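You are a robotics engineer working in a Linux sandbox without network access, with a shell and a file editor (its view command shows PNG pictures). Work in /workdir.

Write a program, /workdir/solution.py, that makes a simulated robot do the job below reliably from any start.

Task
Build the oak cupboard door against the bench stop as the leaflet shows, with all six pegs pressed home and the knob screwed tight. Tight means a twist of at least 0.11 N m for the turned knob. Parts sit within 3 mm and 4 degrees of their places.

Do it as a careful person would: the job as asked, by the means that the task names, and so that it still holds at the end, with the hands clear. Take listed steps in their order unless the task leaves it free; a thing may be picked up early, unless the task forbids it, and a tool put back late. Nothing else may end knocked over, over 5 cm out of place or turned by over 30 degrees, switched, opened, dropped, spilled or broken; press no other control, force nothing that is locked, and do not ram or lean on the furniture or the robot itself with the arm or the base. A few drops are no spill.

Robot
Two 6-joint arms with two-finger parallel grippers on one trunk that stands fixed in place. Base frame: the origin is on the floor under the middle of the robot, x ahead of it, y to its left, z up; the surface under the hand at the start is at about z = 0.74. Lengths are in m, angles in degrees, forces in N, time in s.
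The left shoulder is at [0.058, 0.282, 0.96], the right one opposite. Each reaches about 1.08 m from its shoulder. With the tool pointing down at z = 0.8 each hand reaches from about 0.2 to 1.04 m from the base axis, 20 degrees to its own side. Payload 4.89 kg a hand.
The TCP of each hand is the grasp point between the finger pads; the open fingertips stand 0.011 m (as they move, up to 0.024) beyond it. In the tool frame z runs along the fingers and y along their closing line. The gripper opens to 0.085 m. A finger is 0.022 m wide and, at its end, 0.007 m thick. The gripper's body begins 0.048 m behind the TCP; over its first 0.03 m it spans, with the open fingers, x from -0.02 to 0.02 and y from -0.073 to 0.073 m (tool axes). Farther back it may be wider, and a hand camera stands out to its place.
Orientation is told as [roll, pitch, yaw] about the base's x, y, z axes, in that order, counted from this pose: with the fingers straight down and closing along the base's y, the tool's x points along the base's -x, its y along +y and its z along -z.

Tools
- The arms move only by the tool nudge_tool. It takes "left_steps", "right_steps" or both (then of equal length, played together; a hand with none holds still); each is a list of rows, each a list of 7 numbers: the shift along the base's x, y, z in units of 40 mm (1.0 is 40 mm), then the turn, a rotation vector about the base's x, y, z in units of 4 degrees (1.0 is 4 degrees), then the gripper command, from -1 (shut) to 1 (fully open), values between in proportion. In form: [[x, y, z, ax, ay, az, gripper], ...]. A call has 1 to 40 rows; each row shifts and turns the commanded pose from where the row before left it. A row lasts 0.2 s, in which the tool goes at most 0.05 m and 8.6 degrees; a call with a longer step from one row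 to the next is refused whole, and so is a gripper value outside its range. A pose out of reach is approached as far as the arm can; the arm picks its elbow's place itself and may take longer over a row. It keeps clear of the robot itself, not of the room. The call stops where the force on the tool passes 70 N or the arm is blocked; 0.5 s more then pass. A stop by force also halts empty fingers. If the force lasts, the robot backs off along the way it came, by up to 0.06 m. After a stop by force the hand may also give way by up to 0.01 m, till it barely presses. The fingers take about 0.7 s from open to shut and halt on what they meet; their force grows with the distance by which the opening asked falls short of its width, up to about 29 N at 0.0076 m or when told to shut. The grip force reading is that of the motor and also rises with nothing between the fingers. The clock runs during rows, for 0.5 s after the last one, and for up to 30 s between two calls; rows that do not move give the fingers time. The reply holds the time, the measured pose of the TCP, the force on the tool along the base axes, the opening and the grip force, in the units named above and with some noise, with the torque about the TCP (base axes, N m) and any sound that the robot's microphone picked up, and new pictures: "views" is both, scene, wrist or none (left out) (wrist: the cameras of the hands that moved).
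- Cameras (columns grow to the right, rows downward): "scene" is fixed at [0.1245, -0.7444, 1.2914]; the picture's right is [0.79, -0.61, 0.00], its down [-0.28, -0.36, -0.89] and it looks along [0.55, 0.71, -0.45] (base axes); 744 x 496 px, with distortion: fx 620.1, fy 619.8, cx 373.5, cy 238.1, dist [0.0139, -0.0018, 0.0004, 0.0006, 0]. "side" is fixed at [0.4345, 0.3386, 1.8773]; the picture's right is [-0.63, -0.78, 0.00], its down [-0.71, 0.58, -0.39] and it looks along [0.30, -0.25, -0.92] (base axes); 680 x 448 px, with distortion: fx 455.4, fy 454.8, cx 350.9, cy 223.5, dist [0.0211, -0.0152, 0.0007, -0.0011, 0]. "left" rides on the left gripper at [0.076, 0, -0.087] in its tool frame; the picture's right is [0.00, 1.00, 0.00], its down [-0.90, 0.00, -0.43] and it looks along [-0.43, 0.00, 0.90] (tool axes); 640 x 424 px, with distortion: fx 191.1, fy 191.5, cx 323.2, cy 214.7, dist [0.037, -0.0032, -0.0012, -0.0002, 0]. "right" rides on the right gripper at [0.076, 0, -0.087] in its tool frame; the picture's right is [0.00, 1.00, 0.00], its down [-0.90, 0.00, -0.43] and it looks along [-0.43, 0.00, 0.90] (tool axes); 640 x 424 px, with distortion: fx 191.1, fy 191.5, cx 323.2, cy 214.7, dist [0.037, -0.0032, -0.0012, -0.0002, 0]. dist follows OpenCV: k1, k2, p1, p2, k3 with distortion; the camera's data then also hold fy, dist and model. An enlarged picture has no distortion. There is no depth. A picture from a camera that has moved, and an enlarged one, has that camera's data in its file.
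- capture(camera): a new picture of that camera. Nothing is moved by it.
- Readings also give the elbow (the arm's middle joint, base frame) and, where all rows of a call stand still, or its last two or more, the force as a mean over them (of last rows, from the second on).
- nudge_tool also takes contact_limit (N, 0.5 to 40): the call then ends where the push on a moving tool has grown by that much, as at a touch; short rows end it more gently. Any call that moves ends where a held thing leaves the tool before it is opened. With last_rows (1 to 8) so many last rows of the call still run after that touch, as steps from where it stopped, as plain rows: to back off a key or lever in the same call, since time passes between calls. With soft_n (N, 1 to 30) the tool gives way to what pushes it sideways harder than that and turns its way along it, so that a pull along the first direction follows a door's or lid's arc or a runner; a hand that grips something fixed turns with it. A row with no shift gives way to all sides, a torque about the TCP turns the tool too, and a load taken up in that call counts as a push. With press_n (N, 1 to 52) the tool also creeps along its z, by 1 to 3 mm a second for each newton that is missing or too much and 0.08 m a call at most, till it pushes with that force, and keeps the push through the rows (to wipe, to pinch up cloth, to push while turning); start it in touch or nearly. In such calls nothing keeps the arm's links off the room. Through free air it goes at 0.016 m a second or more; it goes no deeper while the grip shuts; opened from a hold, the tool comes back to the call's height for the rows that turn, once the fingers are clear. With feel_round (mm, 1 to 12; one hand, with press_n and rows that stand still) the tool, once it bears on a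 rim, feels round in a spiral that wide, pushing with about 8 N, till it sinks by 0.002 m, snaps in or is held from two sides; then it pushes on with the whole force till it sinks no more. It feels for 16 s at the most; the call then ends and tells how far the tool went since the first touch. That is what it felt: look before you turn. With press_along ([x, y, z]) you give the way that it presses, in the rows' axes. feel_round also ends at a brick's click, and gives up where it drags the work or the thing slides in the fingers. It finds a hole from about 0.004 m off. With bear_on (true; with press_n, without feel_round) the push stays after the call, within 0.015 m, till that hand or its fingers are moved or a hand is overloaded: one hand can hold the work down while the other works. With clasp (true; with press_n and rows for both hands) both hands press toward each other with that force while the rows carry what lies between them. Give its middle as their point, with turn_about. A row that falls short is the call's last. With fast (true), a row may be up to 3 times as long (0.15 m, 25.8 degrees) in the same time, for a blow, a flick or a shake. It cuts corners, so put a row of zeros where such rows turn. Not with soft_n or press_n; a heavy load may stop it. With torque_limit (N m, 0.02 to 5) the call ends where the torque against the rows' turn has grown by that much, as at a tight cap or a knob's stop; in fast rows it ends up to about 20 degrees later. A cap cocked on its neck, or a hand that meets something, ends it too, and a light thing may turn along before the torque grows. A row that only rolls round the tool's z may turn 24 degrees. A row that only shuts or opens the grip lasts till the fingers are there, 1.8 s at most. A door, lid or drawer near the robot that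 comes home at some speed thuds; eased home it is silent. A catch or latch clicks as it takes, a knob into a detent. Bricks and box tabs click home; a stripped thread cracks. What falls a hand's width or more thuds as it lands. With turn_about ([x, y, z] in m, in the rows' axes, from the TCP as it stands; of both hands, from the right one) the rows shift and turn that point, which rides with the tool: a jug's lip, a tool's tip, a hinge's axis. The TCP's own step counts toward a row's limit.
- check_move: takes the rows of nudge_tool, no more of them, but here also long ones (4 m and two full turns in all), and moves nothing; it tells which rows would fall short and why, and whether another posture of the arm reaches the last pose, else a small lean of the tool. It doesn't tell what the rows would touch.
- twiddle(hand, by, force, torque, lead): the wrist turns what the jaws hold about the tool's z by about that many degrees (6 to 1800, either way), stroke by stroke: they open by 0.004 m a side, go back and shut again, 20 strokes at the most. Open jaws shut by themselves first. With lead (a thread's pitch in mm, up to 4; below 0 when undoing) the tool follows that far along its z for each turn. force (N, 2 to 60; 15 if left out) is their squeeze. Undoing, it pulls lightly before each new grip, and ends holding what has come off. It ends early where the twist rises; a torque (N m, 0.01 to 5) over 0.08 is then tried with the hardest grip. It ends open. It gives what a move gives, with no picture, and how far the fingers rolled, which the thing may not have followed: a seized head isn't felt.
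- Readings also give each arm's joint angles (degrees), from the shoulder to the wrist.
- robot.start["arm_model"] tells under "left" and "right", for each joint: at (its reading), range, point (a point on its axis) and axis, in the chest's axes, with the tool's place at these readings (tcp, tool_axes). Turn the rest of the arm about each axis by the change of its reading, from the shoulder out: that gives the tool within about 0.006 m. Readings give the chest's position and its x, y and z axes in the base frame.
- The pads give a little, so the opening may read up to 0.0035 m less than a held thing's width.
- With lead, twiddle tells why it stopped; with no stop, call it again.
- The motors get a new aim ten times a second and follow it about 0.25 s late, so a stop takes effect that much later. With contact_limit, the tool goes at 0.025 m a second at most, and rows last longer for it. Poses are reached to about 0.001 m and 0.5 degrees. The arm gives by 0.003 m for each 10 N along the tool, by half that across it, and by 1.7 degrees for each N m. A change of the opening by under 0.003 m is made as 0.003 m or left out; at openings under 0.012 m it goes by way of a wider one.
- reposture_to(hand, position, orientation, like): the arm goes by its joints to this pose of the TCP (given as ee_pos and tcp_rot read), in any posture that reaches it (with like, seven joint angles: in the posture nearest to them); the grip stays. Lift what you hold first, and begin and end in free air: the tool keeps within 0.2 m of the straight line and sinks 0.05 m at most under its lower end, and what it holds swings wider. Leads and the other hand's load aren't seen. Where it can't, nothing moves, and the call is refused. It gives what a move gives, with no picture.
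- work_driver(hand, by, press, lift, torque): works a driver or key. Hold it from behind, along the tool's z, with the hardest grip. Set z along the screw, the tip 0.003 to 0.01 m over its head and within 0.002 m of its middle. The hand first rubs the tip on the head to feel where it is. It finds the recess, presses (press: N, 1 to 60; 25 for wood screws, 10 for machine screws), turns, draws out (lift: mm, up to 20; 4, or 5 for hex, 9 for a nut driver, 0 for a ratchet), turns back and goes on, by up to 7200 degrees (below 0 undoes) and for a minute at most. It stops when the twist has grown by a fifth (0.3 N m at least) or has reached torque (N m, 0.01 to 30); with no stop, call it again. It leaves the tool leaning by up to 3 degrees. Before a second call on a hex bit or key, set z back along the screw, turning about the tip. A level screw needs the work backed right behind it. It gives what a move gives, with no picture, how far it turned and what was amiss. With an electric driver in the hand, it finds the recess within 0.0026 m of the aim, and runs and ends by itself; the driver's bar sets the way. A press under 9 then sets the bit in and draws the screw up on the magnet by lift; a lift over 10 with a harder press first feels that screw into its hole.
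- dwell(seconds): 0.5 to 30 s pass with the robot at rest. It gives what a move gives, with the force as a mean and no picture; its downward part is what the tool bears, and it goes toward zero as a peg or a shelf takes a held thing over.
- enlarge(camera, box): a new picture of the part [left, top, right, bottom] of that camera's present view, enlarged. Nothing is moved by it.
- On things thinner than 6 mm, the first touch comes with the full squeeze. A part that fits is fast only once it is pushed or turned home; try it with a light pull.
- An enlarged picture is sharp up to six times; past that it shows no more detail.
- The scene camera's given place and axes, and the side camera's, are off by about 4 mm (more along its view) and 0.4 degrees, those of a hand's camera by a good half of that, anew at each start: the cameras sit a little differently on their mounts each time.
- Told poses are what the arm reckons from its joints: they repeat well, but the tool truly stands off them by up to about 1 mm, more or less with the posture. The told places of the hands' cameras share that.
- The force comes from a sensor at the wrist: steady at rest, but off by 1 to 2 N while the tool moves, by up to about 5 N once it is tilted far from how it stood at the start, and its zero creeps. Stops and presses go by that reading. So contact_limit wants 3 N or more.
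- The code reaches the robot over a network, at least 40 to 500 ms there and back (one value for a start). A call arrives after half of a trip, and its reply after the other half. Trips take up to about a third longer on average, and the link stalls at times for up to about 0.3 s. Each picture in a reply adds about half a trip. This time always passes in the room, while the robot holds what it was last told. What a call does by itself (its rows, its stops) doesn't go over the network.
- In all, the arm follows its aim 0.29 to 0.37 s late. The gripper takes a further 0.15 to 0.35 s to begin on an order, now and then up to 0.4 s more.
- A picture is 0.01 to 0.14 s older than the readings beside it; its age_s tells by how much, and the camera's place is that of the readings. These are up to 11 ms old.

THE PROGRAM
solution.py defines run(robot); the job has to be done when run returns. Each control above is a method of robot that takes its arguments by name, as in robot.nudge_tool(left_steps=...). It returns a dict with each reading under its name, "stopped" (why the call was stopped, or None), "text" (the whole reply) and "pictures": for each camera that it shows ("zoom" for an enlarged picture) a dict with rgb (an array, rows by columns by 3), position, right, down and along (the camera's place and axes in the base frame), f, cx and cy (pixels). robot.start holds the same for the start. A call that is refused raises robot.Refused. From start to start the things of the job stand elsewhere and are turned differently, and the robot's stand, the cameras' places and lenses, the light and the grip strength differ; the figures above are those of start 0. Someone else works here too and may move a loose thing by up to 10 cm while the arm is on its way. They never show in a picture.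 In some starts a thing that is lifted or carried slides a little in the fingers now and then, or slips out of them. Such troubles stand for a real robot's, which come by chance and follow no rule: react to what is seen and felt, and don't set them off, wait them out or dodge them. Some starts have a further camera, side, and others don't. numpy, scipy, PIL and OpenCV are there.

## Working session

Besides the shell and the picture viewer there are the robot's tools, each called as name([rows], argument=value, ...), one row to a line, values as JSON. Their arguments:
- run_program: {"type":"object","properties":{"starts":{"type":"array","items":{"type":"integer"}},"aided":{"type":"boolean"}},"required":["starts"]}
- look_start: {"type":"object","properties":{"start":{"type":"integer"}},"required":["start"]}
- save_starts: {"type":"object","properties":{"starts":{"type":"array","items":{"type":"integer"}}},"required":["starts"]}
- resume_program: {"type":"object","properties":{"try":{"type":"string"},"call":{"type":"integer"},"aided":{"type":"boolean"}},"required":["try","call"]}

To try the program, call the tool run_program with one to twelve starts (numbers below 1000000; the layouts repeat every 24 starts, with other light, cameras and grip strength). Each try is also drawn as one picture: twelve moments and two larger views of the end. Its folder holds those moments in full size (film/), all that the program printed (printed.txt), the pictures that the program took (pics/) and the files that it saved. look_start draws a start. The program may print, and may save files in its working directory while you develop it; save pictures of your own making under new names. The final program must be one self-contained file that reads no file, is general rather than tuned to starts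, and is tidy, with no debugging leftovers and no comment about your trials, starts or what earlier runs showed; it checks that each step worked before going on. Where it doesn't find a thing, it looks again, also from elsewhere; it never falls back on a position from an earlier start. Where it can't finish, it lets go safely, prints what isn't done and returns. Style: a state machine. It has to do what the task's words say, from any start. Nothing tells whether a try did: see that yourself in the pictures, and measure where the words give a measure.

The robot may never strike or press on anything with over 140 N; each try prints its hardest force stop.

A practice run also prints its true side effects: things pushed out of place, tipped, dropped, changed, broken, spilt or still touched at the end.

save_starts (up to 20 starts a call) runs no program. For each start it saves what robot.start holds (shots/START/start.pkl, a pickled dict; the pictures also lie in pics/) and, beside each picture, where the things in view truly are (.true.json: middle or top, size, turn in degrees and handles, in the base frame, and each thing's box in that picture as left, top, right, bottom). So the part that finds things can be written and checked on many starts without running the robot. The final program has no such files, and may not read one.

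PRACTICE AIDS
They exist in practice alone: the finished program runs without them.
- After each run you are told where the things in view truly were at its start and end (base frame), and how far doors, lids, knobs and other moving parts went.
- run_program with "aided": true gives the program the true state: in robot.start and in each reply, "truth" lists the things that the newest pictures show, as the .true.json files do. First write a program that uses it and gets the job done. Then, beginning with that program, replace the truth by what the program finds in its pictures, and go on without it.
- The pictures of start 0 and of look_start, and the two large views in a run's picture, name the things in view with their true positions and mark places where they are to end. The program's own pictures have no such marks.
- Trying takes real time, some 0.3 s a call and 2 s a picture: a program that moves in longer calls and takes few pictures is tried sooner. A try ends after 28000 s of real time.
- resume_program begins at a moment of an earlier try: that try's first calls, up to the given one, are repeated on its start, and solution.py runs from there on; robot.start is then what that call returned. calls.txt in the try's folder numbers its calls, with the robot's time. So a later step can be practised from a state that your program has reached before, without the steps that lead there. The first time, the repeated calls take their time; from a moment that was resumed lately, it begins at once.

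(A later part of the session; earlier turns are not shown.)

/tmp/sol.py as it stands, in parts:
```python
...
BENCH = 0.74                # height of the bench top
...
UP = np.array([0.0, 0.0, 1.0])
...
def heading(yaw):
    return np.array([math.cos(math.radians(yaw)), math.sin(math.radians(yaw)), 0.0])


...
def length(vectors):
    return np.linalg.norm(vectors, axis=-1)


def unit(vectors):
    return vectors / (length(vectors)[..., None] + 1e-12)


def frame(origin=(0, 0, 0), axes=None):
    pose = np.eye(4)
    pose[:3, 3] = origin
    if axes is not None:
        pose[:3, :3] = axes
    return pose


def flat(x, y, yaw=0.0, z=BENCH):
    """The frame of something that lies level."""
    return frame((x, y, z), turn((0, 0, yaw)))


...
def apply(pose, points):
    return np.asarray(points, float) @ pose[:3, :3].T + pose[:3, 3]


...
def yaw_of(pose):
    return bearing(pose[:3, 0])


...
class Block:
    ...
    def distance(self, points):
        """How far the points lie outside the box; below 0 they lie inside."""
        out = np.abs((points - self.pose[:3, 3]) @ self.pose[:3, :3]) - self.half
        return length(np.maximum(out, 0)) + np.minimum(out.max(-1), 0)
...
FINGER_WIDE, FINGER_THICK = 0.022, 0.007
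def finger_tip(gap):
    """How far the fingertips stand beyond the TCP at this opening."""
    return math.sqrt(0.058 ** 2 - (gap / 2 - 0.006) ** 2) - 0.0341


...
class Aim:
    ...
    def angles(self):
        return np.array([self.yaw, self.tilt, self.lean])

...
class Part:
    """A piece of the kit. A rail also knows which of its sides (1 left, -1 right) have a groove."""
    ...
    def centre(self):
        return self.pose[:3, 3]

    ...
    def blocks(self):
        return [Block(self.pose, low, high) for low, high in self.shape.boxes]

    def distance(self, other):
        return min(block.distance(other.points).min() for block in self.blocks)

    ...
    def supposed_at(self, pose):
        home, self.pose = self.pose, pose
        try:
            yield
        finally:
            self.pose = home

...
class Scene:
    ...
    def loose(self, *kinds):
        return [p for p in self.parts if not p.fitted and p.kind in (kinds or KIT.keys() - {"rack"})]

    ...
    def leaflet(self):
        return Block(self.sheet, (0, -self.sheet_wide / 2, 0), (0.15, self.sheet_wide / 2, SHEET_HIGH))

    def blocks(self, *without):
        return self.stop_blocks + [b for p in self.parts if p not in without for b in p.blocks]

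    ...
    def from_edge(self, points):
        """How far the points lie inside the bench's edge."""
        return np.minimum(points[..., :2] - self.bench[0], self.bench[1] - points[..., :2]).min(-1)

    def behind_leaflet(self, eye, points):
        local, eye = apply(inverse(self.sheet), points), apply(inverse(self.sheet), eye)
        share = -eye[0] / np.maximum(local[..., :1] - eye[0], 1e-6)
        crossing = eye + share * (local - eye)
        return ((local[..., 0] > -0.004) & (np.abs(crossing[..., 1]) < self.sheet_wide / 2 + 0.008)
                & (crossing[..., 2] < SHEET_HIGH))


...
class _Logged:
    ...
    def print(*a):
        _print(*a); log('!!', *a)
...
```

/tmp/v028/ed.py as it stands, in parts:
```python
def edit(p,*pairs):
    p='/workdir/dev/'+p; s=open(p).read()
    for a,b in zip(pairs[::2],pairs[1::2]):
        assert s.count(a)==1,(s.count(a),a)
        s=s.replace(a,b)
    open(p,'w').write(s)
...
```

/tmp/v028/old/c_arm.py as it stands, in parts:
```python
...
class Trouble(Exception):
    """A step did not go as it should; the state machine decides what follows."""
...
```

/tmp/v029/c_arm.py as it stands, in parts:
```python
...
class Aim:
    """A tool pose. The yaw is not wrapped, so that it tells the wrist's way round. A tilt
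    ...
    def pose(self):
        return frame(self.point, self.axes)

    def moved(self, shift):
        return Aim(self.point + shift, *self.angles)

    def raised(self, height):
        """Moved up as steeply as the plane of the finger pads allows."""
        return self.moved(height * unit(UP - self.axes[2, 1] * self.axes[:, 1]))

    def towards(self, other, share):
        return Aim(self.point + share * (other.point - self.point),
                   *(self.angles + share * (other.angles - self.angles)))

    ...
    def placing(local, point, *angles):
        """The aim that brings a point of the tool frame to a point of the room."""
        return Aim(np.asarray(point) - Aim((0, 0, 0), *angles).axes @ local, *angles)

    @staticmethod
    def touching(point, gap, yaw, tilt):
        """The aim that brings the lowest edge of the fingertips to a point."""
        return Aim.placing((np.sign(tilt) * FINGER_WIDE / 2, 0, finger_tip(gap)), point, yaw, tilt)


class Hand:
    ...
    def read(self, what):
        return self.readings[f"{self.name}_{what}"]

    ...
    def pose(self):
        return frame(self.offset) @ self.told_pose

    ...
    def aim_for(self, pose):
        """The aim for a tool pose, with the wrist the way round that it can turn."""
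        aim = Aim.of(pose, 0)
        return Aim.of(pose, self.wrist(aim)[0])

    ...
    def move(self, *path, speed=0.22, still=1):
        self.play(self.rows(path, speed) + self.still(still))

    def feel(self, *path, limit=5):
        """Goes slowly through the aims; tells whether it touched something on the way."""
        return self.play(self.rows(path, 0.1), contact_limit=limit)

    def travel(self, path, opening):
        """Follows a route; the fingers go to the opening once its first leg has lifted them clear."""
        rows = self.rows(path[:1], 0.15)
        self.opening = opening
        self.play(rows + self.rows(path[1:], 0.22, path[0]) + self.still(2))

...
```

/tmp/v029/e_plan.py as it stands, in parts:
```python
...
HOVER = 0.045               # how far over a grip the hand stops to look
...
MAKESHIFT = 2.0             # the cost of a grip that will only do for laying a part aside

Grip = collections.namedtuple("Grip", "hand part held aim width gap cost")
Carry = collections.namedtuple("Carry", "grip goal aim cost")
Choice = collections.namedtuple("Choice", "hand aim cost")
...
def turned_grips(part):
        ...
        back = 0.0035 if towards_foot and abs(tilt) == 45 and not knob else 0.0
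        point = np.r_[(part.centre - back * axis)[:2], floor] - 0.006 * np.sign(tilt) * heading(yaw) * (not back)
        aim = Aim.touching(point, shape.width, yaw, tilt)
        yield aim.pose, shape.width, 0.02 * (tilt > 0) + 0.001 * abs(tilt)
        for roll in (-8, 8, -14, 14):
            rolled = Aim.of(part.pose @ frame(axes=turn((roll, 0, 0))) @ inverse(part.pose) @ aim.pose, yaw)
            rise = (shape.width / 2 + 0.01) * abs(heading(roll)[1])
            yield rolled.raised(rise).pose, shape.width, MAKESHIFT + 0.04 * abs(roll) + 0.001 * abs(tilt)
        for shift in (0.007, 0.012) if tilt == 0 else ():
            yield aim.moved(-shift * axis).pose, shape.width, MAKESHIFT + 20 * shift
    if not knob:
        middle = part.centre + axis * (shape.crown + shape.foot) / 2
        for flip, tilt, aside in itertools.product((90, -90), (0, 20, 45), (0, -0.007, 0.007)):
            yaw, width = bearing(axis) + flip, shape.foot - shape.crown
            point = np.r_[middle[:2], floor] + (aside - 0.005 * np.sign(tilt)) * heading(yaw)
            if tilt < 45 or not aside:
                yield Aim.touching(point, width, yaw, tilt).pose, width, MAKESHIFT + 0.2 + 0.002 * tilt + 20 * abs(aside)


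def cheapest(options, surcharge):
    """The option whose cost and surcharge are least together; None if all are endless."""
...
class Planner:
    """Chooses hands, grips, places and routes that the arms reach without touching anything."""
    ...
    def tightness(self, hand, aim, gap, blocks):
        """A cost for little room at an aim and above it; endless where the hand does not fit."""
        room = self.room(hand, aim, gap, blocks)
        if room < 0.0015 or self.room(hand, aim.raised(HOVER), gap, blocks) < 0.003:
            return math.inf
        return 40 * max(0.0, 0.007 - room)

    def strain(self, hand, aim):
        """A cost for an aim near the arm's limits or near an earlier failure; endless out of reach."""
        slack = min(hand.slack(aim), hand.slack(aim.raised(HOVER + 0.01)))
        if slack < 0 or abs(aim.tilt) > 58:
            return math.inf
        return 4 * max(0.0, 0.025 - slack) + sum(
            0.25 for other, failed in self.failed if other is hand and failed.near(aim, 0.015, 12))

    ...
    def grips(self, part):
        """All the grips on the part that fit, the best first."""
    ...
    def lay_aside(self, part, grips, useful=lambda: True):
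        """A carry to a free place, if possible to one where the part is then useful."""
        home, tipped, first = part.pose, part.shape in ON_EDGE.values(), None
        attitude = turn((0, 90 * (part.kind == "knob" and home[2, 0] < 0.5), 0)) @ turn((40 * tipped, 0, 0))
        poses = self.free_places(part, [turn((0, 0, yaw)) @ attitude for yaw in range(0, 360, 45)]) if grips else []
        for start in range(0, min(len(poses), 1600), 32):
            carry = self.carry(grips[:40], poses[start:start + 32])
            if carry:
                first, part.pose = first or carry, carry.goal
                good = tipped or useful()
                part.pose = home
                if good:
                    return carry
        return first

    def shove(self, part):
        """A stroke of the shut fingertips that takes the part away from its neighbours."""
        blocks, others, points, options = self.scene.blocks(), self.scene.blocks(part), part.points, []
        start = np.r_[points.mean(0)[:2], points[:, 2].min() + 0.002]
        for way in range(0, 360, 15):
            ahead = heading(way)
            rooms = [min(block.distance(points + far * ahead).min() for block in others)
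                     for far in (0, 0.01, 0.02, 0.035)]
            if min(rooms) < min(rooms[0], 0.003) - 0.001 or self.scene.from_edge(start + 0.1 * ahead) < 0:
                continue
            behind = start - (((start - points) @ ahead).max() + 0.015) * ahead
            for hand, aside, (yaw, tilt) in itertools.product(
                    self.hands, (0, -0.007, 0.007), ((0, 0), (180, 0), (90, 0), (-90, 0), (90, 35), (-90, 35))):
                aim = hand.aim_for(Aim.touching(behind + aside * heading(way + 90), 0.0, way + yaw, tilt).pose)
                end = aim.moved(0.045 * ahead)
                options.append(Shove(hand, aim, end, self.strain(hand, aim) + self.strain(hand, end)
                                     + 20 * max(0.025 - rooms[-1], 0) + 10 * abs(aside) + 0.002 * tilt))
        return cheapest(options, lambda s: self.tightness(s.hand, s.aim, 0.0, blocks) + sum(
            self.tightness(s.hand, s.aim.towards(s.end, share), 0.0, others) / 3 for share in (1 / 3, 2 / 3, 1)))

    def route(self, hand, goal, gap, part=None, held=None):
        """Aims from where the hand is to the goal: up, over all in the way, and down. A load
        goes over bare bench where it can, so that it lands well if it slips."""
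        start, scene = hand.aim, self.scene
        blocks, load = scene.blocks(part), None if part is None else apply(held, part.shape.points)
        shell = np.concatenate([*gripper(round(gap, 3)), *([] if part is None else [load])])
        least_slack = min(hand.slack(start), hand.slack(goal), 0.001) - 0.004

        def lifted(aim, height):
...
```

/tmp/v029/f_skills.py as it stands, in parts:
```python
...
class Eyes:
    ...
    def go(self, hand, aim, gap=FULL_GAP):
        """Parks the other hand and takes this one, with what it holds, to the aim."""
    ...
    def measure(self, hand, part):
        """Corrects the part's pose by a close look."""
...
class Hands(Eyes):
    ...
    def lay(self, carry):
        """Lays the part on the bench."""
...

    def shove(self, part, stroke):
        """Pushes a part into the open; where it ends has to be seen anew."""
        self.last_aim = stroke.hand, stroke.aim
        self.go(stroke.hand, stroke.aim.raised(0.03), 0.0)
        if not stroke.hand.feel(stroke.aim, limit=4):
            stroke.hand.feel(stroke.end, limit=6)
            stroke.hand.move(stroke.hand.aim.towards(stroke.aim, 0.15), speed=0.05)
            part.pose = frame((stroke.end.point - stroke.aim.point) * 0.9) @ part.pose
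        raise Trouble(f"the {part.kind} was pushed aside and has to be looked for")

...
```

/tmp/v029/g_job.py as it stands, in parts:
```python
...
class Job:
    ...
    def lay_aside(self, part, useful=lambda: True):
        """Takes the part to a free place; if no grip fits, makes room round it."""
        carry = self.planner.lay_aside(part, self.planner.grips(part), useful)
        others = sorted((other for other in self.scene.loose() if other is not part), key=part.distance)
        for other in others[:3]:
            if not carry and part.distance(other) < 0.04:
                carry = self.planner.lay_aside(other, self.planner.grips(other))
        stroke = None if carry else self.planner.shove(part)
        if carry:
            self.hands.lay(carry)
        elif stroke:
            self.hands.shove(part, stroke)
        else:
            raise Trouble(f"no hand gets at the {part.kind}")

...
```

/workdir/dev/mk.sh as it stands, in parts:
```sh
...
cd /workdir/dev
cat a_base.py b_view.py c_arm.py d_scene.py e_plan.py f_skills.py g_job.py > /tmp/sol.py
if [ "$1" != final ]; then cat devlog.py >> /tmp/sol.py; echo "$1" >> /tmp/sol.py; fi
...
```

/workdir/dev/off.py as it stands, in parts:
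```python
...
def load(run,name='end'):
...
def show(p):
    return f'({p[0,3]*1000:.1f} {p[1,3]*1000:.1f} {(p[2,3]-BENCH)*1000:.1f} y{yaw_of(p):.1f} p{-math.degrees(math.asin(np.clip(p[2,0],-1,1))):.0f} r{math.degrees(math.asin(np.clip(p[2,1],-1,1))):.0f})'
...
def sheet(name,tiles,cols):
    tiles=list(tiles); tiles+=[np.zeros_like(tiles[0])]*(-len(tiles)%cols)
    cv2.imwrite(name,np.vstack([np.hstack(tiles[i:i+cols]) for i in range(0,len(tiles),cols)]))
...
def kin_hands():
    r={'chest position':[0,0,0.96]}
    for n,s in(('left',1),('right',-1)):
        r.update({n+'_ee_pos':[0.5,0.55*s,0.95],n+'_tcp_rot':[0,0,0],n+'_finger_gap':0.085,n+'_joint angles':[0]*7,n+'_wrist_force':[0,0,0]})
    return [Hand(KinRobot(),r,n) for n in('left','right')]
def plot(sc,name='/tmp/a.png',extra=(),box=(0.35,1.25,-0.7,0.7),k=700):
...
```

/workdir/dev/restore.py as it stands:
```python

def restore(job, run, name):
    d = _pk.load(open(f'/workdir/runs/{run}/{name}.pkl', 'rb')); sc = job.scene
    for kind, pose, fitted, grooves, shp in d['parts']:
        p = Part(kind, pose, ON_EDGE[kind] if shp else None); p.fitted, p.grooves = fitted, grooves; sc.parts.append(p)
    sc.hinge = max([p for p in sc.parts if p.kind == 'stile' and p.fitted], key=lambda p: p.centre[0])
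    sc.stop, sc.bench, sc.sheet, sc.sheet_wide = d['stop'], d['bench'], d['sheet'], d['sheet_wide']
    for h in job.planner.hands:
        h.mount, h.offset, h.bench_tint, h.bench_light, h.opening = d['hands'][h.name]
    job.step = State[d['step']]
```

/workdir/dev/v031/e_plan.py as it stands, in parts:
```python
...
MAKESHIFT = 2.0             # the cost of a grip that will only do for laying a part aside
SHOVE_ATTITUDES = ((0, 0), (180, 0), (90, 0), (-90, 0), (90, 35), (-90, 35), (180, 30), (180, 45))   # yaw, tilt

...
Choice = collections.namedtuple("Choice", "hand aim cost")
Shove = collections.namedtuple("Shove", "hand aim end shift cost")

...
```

resume_program(try="031_start37", call=56)

```text
start 37: the program ran to its end; ended at 236 s after 46 calls; force stops 0; side effects: none; picture: runs/032_start37/film.png
truly, at the start (base frame, m): closing stile middle [0.647, -0.137, 0.755], turned -172.0 degrees; end rail middle [0.63, 0.02, 0.75], turned -24.0 degrees; middle rail middle [0.635, 0.165, 0.75], turned -90.0 degrees; end rail middle [0.623, 0.29, 0.75], turned -1.0 degrees; tongued board middle [0.57, -0.266, 0.75], turned 164.0 degrees; tongued board middle [0.567, -0.419, 0.75], turned -126.0 degrees; tongued board middle [0.665, -0.288, 0.75], turned -89.0 degrees; tongued board middle [0.68, -0.465, 0.75], turned -102.0 degrees; tongued board middle [0.746, -0.253, 0.75], turned -121.0 degrees; tongued board middle [0.777, -0.504, 0.75], turned -118.0 degrees; joint peg middle [0.687, 0.318, 0.747], turned -13.0 degrees; joint peg middle [0.731, 0.265, 0.747], turned -90.0 degrees; joint peg middle [0.716, 0.05, 0.747], turned 109.0 degrees; joint peg middle [0.827, 0.297, 0.762], turned -84.0 degrees; joint peg middle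 [0.831, 0.252, 0.762], turned -84.0 degrees; joint peg middle [0.821, 0.179, 0.747], turned -105.0 degrees
truly, at the end (base frame, m): closing stile middle [0.647, -0.137, 0.755], turned -172.0 degrees; end rail middle [0.63, 0.02, 0.75], turned -24.0 degrees; middle rail middle [0.635, 0.165, 0.75], turned -90.0 degrees; end rail middle [0.623, 0.29, 0.75], turned -1.0 degrees; tongued board middle [0.57, -0.266, 0.75], turned 164.0 degrees; tongued board middle [0.567, -0.419, 0.75], turned -126.0 degrees; tongued board middle [0.665, -0.288, 0.75], turned -89.0 degrees; tongued board middle [0.68, -0.465, 0.75], turned -102.0 degrees; tongued board middle [0.746, -0.253, 0.75], turned -121.0 degrees; tongued board middle [0.777, -0.504, 0.75], turned -118.0 degrees; joint peg middle [0.687, 0.318, 0.747], turned -13.0 degrees; joint peg middle [0.731, 0.265, 0.747], turned -90.0 degrees; joint peg middle [0.705, 0.044, 0.747], turned -150.0 degrees; joint peg middle [0.827, 0.297, 0.762], turned -84.0 degrees; joint peg middle [0.831, 0.252, 0.762], turned -84.0 degrees; joint peg middle [0.821, 0.179, 0.747], turned -105.0 degrees
peg (718.9 40.3 6.6 y108.7 p-0 r0) 1.0
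rel 180 far 0.03 touch True 0.7 from (718.9 40.3 6.6 y108.7 p-0 r0) shift [ 10. -28.   0.]
 F [0.7 0.  0.7]
peg (720.3 41.4 6.6 y107.9 p-0 r0) 0.99
rel 0 far 0.03 touch True 0.6 from (720.3 41.4 6.6 y107.9 p-0 r0) shift [-9. 29.  0.]
 F [ 0.5 -0.5  0.3]
peg (720.3 40.8 6.6 y108.1 p-0 r0) 1.0
rel 90 far 0.02 touch True 0.8 from (720.3 40.8 6.6 y108.1 p-0 r0) shift [-19.  -6.   0.]
 F [ 0.5 -0.6  4.1]
peg (710.4 37.7 6.6 y108.1 p-0 r0) 1.0
rel -90 far 0.03 touch True 0.8 from (710.4 37.7 6.6 y108.1 p-0 r0) shift [29.  9.  0.]
 F [ 0.7 -1.4  1.6]
peg (725.6 42.9 6.6 y108.1 p-0 r0) 0.99
rel 135 far 0.03 touch True 0.6 from (725.6 42.9 6.6 y108.1 p-0 r0) shift [-14. -27.   0.]
 F [0.5 0.  0.2]
peg (711.1 36.6 6.6 y118.5 p-0 r0) 1.0
rel -30 far 0.03 touch True 0.7 from (711.1 36.6 6.6 y118.5 p-0 r0) shift [ 1. 30.  0.]
 F [ 0.7 -0.8  0.8]
peg (714.9 38.3 6.6 y120.2 p-0 r0) 1.0
rel 90 far 0.03 touch True 0.6 from (714.9 38.3 6.6 y120.2 p-0 r0) shift [-26. -15.   0.]
 F [ 0.5 -0.6  0.4]
peg (710.1 35.3 6.6 y120.5 p-0 r0) 1.0
```

```bash
cd /workdir/dev; cat ed.py; cat > /tmp/e.py <<'E'
from ed import *
edit('c_arm.py', '''    def touching(point, gap, yaw, tilt):
        """The aim that brings the lowest edge of the fingertips to a point."""
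        return Aim.placing((np.sign(tilt) * FINGER_WIDE / 2, 0, finger_tip(gap)), point, yaw, tilt)
''', '''    def touching(point, gap, yaw, tilt, lean=0.0):
        """The aim that brings the lowest edge of the fingertips to a point."""
        lowest = np.sign(tilt) * FINGER_WIDE / 2, -np.sign(lean) * (gap / 2 + FINGER_THICK), finger_tip(gap)
        return Aim.placing(lowest, point, yaw, tilt, lean)
''')
edit('e_plan.py', '''Shove = collections.namedtuple("Shove", "hand aim end shift cost")''', '''Stroke = collections.namedtuple("Stroke", "hand aim end shift cost")''',
'''        for shift in (0.007, 0.012) if tilt == 0 else ():
            yield aim.moved(-shift * axis).pose, shape.width, MAKESHIFT + 20 * shift
''', '''        for shift in (0.007, -0.007, -0.012) if tilt == 0 else ():
            yield aim.moved(shift * axis).pose, shape.width, MAKESHIFT + 20 * abs(shift)
''')
s=open('e_plan.py').read()
a=s.index('    def shove(self, part):'); b=s.index('    def route(self')
s=s[:a]+'''    def prospect(self, part, shift):
        """A cost for the place to which a shift takes the part; endless if the way there is barred."""
        scene, points = self.scene, part.points
        rooms = np.min([block.distance(points + np.linspace((0, 0, 0), shift, 7)[:, None]).min(1)
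                        for block in (*scene.blocks(part), scene.leaflet)], 0)
        beyond = points.mean(0) + shift + 0.06 * unit(shift)
        if rooms.min() < min(rooms[0], 0.003) - 0.001 or scene.from_edge(beyond) < 0:
            return math.inf
        with part.supposed_at(frame(shift) @ part.pose):
            remote = min(length((part.centre - hand.base)[:2]) for hand in self.hands)
            return (20 * max(0.025 - rooms[-1], 0) + 10 * max(remote - 0.82, 0) + 2 * length(shift)
                    + 2 * (not self.grips(part)))

    def best_stroke(self, strokes, at_start, on_the_way):
        """The best stroke that starts clear of some blocks and stays clear of others."""
        strokes = [s._replace(cost=s.cost + self.strain(s.hand, s.aim) + self.strain(s.hand, s.end)) for s in strokes]
        return cheapest(strokes, lambda s: self.tightness(s.hand, s.aim, 0.0, at_start) + np.mean(
            [self.tightness(s.hand, s.aim.towards(s.end, share), 0.0, on_the_way) for share in np.linspace(0.2, 1, 5)]))

    def roll(self, peg):
        """A stroke of the shut fingertips over a lying peg's head; the peg rolls half as far."""
        crest, strokes = peg.centre + peg.shape.width / 2 * UP, []
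        for way in yaw_of(peg.pose) + np.array([90, -90]):
            ahead = heading(way)
            cost = min(self.prospect(peg, far * ahead) + 10 * far for far in (0.012, 0.025, 0.05))
            for hand, lead, aside, flip, lean in itertools.product(
                    self.hands, (-0.004, 0.002, 0.007), (0, -0.008, 0.008), (0, 180), (0, -15, 15)):
                point = crest + lead * ahead + aside * (0.5 if lean else 1) * heading(way + 90)
                aim = hand.aim_for(Aim.touching(point, 0.0, way + flip, 0, lean).pose)
                shift = (FINGER_WIDE / 2 - lead) * ahead
                strokes.append(Stroke(hand, aim, aim.moved(2 * shift), shift,
                                      cost + 10 * (lead + abs(aside)) + 0.005 * abs(lean)))
        return self.best_stroke(strokes, self.scene.blocks(peg), self.scene.blocks(peg))

    def shove(self, part):
        """A stroke of the shut fingertips that pushes the part along the bench, towards the open."""
        points, strokes = part.points, []
        start = np.r_[points.mean(0)[:2], points[:, 2].min() + 0.002]
        for way, far in itertools.product(range(0, 360, 15), (0.03, 0.08)):
            ahead = heading(way)
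            cost = self.prospect(part, far * ahead)
            options = itertools.product(self.hands, (0, -0.007, 0.007), SHOVE_ATTITUDES) if cost < math.inf else ()
            for hand, aside, (yaw, tilt) in options:
                overhang = np.ptp(points[:, 2]) * math.tan(math.radians(tilt)) * (yaw == 180)
                behind = start - (((start - points) @ ahead).max() + 0.015 + overhang) * ahead
                aim = hand.aim_for(Aim.touching(behind + aside * heading(way + 90), 0.0, way + yaw, tilt).pose)
                strokes.append(Stroke(hand, aim, aim.moved((far + 0.012) * ahead), far * ahead,
                                      cost + 10 * abs(aside) + 0.002 * tilt))
        return self.best_stroke(strokes, self.scene.blocks(), self.scene.blocks(part))

'''+s[b:]
open('e_plan.py','w').write(s)
edit('f_skills.py', '''    def shove(self, part, stroke):''', '''    def roll(self, peg, stroke):
        """Rolls a peg aside under the fingertips."""
        hand, before = stroke.hand, peg.centre
        self.last_aim = hand, stroke.aim
        self.go(hand, stroke.aim.raised(0.03), 0.0)
        if not hand.feel(stroke.aim.raised(-0.003), limit=3) or hand.aim.point[2] > stroke.aim.point[2] + 0.003:
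            raise Trouble("the fingers did not come down on the peg")
        pressed = hand.aim.raised(-0.002)
        end = pressed.moved(2 * stroke.shift)
        hand.move(pressed, end, speed=0.03)
        hand.travel([end.raised(HOVER)], 0.04)
        peg.pose = frame(stroke.shift) @ peg.pose
        self.measure(hand, peg)
        if (peg.centre - before) @ unit(stroke.shift) < 0.002:
            raise Trouble("the peg does not roll")

    def shove(self, part, stroke):''')
edit('g_job.py', '''        stroke = None if carry else self.planner.shove(part)
        if carry:
            self.hands.lay(carry)
        elif stroke:
            self.hands.shove(part, stroke)
        else:
''', '''        if carry:
            self.hands.lay(carry)
        else:
            self.work_free(part)

    def work_free(self, part):
        """Rolls or pushes a part towards a place where a grip fits."""
        roll = self.planner.roll(part) if part.kind == "peg" and abs(part.pose[2, 0]) < 0.3 else None
        shove = None if roll and roll.cost < MAKESHIFT else self.planner.shove(part)
        if roll and (not shove or roll.cost < shove.cost + 0.5):
            self.hands.roll(part, roll)
        elif shove:
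            self.hands.shove(part, shove)
        else:
''')
E
PYTHONPATH=. python3 /tmp/e.py; cat > t8.py <<'E'
# t8.py SEED N : random pegs touching the rack / stop / door; simulates rolls, counts dead ends
from off import *
rng=np.random.default_rng(int(sys.argv[1])); runs=[r for r in sorted(glob.glob('/workdir/runs/029_*')+glob.glob('/workdir/runs/031_*')) if not r.endswith('029_start18')]
res=collections.Counter(); ims=[]
while sum(res.values())<int(sys.argv[2]):
    run=os.path.basename(rng.choice(runs)); sc,H,_=load(run)
    rack=sc.loose('rack')[0]; sc.parts=[p for p in sc.parts if p.fitted or p is rack]
    ref=rack.centre if rng.random()<0.7 else apply(sc.door,(0,0.17*rng.choice([-1,1]),0))
    for _ in range(3000):
        peg=Part('peg',flat(*(ref[:2]+rng.uniform(-0.09,0.09,2)),rng.uniform(0,360),BENCH+0.0066))
        d=min(b.distance(peg.points).min() for b in sc.blocks())
        if 0<d<0.003 and sc.leaflet.distance(peg.points).min()>0.005 and sc.behind_leaflet(np.array([0.5,peg.centre[1],1.1]),peg.points).sum()==0 and peg.centre[0]<1.07: break
    else: continue
    sc.parts.append(peg); P=Planner(sc,kin_hands()); t=time.time(); story=''
    while len(story)<8:
        if P.grips(peg): story+='G'; break
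        roll=P.roll(peg); shove=None if roll and roll.cost<MAKESHIFT else P.shove(peg)
        if roll and (not shove or roll.cost<shove.cost+0.5): story+='r'; peg.pose=frame(roll.shift)@peg.pose
        else: story+='S' if shove else 'X'; break
    res[story]+=1
    if story[-1] not in 'GS':
        c=peg.centre; ims.append(plot(sc,None,box=(c[0]-0.1,c[0]+0.1,c[1]-0.1,c[1]+0.1),k=1000)[:198,:198]); print(run,story,show(peg.pose),f'{time.time()-t:.0f}s')
print(dict(res))
if ims: sheet(f'/tmp/dead{sys.argv[1]}.png',ims,6)
E
rm /tmp/dead*; (OMP_NUM_THREADS=1 timeout 560 python3 t8.py 1 100 > /tmp/o1 2>&1 &  sleep 1; OMP_NUM_THREADS=1 timeout 560 python3 t8.py 2 100 > /tmp/o2 2>&1; wait); cat /tmp/o1 /tmp/o2
```

```text
def edit(p,*pairs):
    p='/workdir/dev/'+p; s=open(p).read()
    for a,b in zip(pairs[::2],pairs[1::2]):
        assert s.count(a)==1,(s.count(a),a)
        s=s.replace(a,b)
    open(p,'w').write(s)
def between(p,a,b):
    s=open('/workdir/dev/'+p).read(); i=s.index(a); return s[i:s.index(b,i)] if b else s[i:]
031_start36 X (922.5 -169.8 6.6 y-127.0 p-0 r0) 2s
{'G': 59, 'rrG': 14, 'rG': 11, 'rrrG': 11, 'rrrrG': 3, 'X': 1, 'S': 1}
031_start36 X (841.6 153.3 6.6 y97.1 p-0 r0) 11s
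031_start37 X (860.5 192.4 6.6 y57.3 p-0 r0) 3s
029_start22 X (701.6 56.7 6.6 y104.5 p-0 r0) 12s
{'G': 64, 'rrG': 15, 'X': 3, 'rrrrG': 4, 'rG': 10, 'rrrG': 4}
```

```bash
cd /workdir/dev; cat > /tmp/e.py <<'E'
from ed import *
edit('e_plan.py', '''            for hand, lead, aside, flip, lean in itertools.product(
                    self.hands, (-0.004, 0.002, 0.007), (0, -0.008, 0.008), (0, 180), (0, -15, 15)):
                point = crest + lead * ahead + aside * (0.5 if lean else 1) * heading(way + 90)
''', '''            for hand, lead, flip, (aside, lean) in itertools.product(
                    self.hands, (-0.004, 0.002, 0.007), (0, 180), ROLL_CONTACTS):
                point = crest + lead * ahead + aside * heading(way + 90)
''', '''
Grip = coll''', '''ROLL_CONTACTS = ((-0.011, 0), (0.011, 0), *itertools.product((0, -0.005, 0.005), (0, -15, 15)))       # aside, lean

Grip = coll''')
E
PYTHONPATH=. python3 /tmp/e.py; cat > t1.py <<'E'
from off import *
for run,x,y,yaw in (('031_start36',841.6,153.3,97.1),('029_start22',701.6,56.7,104.5),('031_start37',860.5,192.4,57.3),('031_start36',922.5,-169.8,-127),('031_start37',848.9,183.8,176.2),('031_start37',830.7,175.1,166.1)):
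    sc,H,_=load(run); rack=sc.loose('rack')[0]; sc.parts=[p for p in sc.parts if p.fitted or p is rack]
    peg=Part('peg',flat(x/1e3,y/1e3,yaw,BENCH+0.0066)); sc.parts.append(peg); P=Planner(sc,kin_hands())
    for k in range(6):
        if P.grips(peg): print('grip',P.grips(peg)[0].cost); break
        t=time.time(); s=P.roll(peg)
        print(run,show(peg.pose),f'{time.time()-t:.1f}s',s and (s.hand.name,s.aim.point.round(3),s.aim.angles.round(),s.shift.round(3),round(s.cost,2)))
        if not s: break
        peg.pose=frame(s.shift)@peg.pose
E
python3 t1.py
```

```text
031_start36 (841.6 153.3 6.6 y97.1 p-0 r0) 0.9s None
029_start22 (701.6 56.7 6.6 y104.5 p-0 r0) 0.1s None
031_start37 (860.5 192.4 6.6 y57.3 p-0 r0) 0.1s None
031_start36 (922.5 -169.8 6.6 y-127.0 p0 r0) 0.4s None
031_start37 (848.9 183.8 6.6 y176.2 p-0 r0) 1.2s ('left', array([0.848, 0.177, 0.777]), array([-94.,   0.,   0.]), array([-0.   , -0.004,  0.   ]), np.float64(0.69))
031_start37 (848.6 179.8 6.6 y176.2 p-0 r0) 1.0s ('left', array([0.848, 0.173, 0.777]), array([-94.,   0.,   0.]), array([-0.   , -0.004,  0.   ]), np.float64(0.49))
grip 2.584039730514128
031_start37 (830.7 175.1 6.6 y166.1 p-0 r0) 0.8s ('left', array([0.829, 0.168, 0.777]), array([-104.,    0.,    0.]), array([-0.001, -0.004,  0.   ]), np.float64(0.38))
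031_start37 (829.7 171.2 6.6 y166.1 p-0 r0) 0.7s ('left', array([0.829, 0.169, 0.777]), array([-104.,    0.,    0.]), array([-0.002, -0.009,  0.   ]), np.float64(0.34))
grip 0.409447139030592
```

```bash
cd /workdir/dev; cat > /tmp/e.py <<'E'
from ed import *
edit('e_plan.py', '''            options = itertools.product(self.hands, (0, -0.007, 0.007), SHOVE_ATTITUDES) if cost < math.inf else ()
            for hand, aside, (yaw, tilt) in options:
''', '''            if cost == math.inf:
                continue
            for hand, aside, (yaw, tilt) in itertools.product(self.hands, SHOVE_OFFSETS, SHOVE_ATTITUDES):
''', '''cost + 10 * abs(aside) + 0.002 * tilt))''', '''cost + 2000 * aside ** 2 + 0.002 * tilt))''',
'''SHOVE_ATTITUDES = (''', '''SHOVE_OFFSETS = (0, -0.007, 0.007, -0.021, 0.021)
SHOVE_ATTITUDES = (''')
E
PYTHONPATH=. python3 /tmp/e.py; cat why.sh; ./why.sh 031_start29 12 | cut -c1-300 | head -40; ./why.sh 031_start33 3 | cut -c1-400;  grep -n 'found' ../runs/031_start33/trace.txt | tail -2 | cut -c1-300
```

```text
#!/bin/bash
# usage: why.sh run [lines before] : context of each trouble
W=${W:-210} ./tr.sh $1 | grep -v 'STATE\|^>> found' | grep -v 'door is built' | grep -B${2:-7} '>> !!' | grep -v '^#[0-9]* L n[0-9]* d[^>]*>[^>]*R n' | sed 's/^>> //'
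#91 L n1 d[0.0,0.0,0.0] g0.20 -> [0.701,-0.0736,0.7646] [-0.1,0.2,0.1] F[-0.2,0.3,-0.1] gap 0.0512 t=153.9
#92 L n8 d[47.6,75.0,107.9] g1.00 -> [0.7484,0.0016,0.8728] [-0.1,0.2,0.1] F[-0.7,0.4,0.4] gap 0.0851 t=156.3
fit stile v 93 (779.7 52.2 0.0 y-90.0 p-0 r0) d [1.3,0.8,0.0] b1.00 f1.00 h1.00 l0.84 r0.89
fit rail v 93 (699.6 -72.5 0.0 y0.0 p-0 r0) d [0.0,0.6,0.0] b1.00 h0.71 l0.97 r1.00
lay rail left (570.8 327.2 0.0 y21.2 p-0 r0) aim [21.0,0.0,0.0] gap 0.051 cost 0.23 to (649.7 52.2 0.0 y-0.0 p-0 r0) [-0.0,0.0,0.0]
reach rail left (570.8 327.2 0.0 y21.2 p-0 r0) aim [21.0,0.0,0.0] gap 0.051 cost 0.08 
#94 L n14 d[-177.9,325.7,-63.8] g0.20 -> [0.571,0.3273,0.8088] [0.0,0.0,21.1] F[-0.2,0.2,0.0] gap 0.0512 t=160.3
fit rail v 95 (571.4 326.7 0.0 y21.2 p-0 r0) d [0.6,-0.5,0.0] b1.00 h0.87 l1.00 r1.00
#96 {cl4} L n3 d[0.6,-0.5,-44.9] g0.20 -> [0.5718,0.3268,0.7639] [0.0,0.0,21.1] F[-0.2,-0.3,0.2] gap 0.0512 t=163.0
#97 L n1 d[0.0,0.0,0.0] g-1.00 -> [0.5718,0.3268,0.7639] [0.0,0.0,21.1] F[0.0,-0.2,0.6] gap 0.04 t=165.0
#98 L n13 d[78.4,-274.5,30.0] g-1.00 -> [0.65,0.0523,0.7939] [-0.2,-0.2,0.0] F[-0.4,0.5,-0.4] gap 0.04 t=168.4
#99 {cl4} L n2 d[0.0,-0.0,-34.0] g-1.00 -> [0.6506,0.0527,0.7841] [-0.1,-0.1,0.0] F[0.0,1.2,5.2] gap 0.0 t=170.0 TOUCH
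!! the rails in the hinge stile: the rail did not come down on the bench
--
fit stile v 235 (780.1 52.4 0.0 y-90.0 p-0 r0) d [0.3,0.1,0.0] b1.00 f1.00 h0.01 l0.86 r0.75
fit rail v 235 (699.9 -72.5 0.0 y-0.1 p-0 r0) d [0.0,-0.0,0.0] b1.00 h1.00 l1.00 r1.00
fit rail v 235 (699.6 53.0 0.0 y-0.1 p-0 r0) d [-0.1,0.1,0.0] b1.00 h1.00 l1.00 r1.00
fit rail v 235 (699.2 179.1 0.0 y-1.1 p-0 r0) d [-0.3,0.7,0.0] b1.00 h1.00 l1.00 r1.00
fit board v 235 (739.5 116.0 0.0 y90.1 p-0 r0) d [-1.3,-0.0,0.0] l1.00 r1.00
lay board right (706.3 -238.8 0.0 y96.1 p-0 r0) aim [96.0,0.0,0.0] gap 0.051 cost 0.22 to (585.1 -9.6 0.0 y90.0 p-0 r0) [90.0,0.0,0.0]
reach board right (706.3 -238.8 0.0 y96.1 p-0 r0) aim [96.0,0.0,0.0] gap 0.051 cost 0.09 
#236 R n17 d[40.2,-292.5,-63.5] g0.20 -> [0.7037,-0.2157,0.8096] [0.1,-0.2,96.2] F[0.4,0.4,0.0] gap 0.0507 t=425.6
fit board v 237 (706.9 -240.4 0.0 y96.2 p-0 r0) d [0.7,-1.6,0.0] b1.00 l1.00 r1.00
#238 {cl4} R n3 d[0.6,-1.9,-44.8] g0.20 -> [0.7044,-0.2178,0.7645] [0.1,-0.2,96.2] F[0.5,-0.1,0.3] gap 0.0507 t=428.4
#239 R n1 d[0.0,0.0,0.0] g-1.00 -> [0.7044,-0.2178,0.7647] [0.1,-0.2,96.2] F[0.5,-0.3,0.7] gap 0.04 t=430.4
#240 R n15 d[-119.3,231.1,29.7] g-1.00 -> [0.6599,-0.1728,0.7986] [-0.2,-0.1,94.7] F[0.9,-0.8,-0.1] gap 0.0 t=432.0 STOP stopped in row 5 (right hand): the held thing left the tool; the commanded pose is now th
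!! the boards in their grooves: stopped in row 5 (right hand): the held thing left the tool; the commanded pose is now the measured one
#294 {cl4} R n3 d[3.2,-1.6,-45.1] g0.20 -> [0.93,-0.3261,0.7652] [-0.1,0.0,145.4] F[0.5,-0.2,0.2] gap 0.0513 t=766.4
#295 R n1 d[0.0,0.0,0.0] g-1.00 -> [0.9302,-0.3261,0.7654] [-0.1,0.0,145.4] F[0.0,0.1,1.2] gap 0.04 t=768.8
#296 R n17 d[-244.2,286.2,30.2] g-1.00 -> [0.7408,-0.1935,0.7995] [-0.2,0.3,114.6] F[1.2,-0.3,-0.1] gap 0.0 t=771.6 STOP stopped in row 8 (right hand): the held thing left the tool; the commanded pose is now th
!! the boards in their grooves: stopped in row 8 (right hand): the held thing left the tool; the commanded pose is now the measured one
--
#429 {cl4} L n2 d[0.0,0.1,-30.0] g-1.00 -> [0.9052,0.2146,0.7652] [0.1,-0.2,75.0] F[-1.2,0.0,1.0] gap 0.0 t=1095.5
#430 {cl8} L n6 d[23.9,89.0,-0.0] g-1.00 -> [0.9288,0.3037,0.7659] [0.1,-0.2,75.0] F[-1.5,-0.3,1.3] gap 0.0 t=1100.4
#431 L n2 d[-1.8,-5.8,0.5] g-1.00 -> [0.9272,0.298,0.7658] [-0.1,0.4,75.0] F[-0.9,0.2,0.7] gap 0.0 t=1101.9
!! the pegs in the closing stile: the peg was pushed aside and has to be looked for
--
#453 {cl4} L n2 d[-0.0,0.2,-30.2] g-1.00 -> [0.9056,0.2994,0.7674] [0.2,-29.9,89.9] F[-1.5,-0.6,2.4] gap 0.0 t=1151.8
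#454 {cl8} L n4 d[-0.1,-42.0,0.0] g-1.00 -> [0.9058,0.2569,0.7679] [0.1,-29.9,89.9] F[-1.0,0.3,4.0] gap 0.0 t=1154.7
#455 L n2 d[0.3,5.6,0.3] g-1.00 -> [0.9059,0.2626,0.7672] [0.2,-29.8,89.9] F[-1.4,-0.6,2.4] gap 0.0 t=1156.2
!! the pegs in the closing stile: the peg was pushed aside and has to be looked for
711:>> found 1.4s rack(851.1 284.7 0.0 y91.1 p-0 r0)1.00 knob(944.6 -248.4 20.0 y0.0 p90 r0)1.00 peg(895.4 252.3 6.6 y70.1 p-0 r0)0.70 missing {}
743:>> found 1.3s rack(851.0 284.8 0.0 y90.9 p-0 r0)0.97 knob(944.8 -248.7 20.0 y0.0 p90 r0)1.00 peg(899.2 230.0 6.6 y59.2 p-0 r0)0.84 missing {}
```

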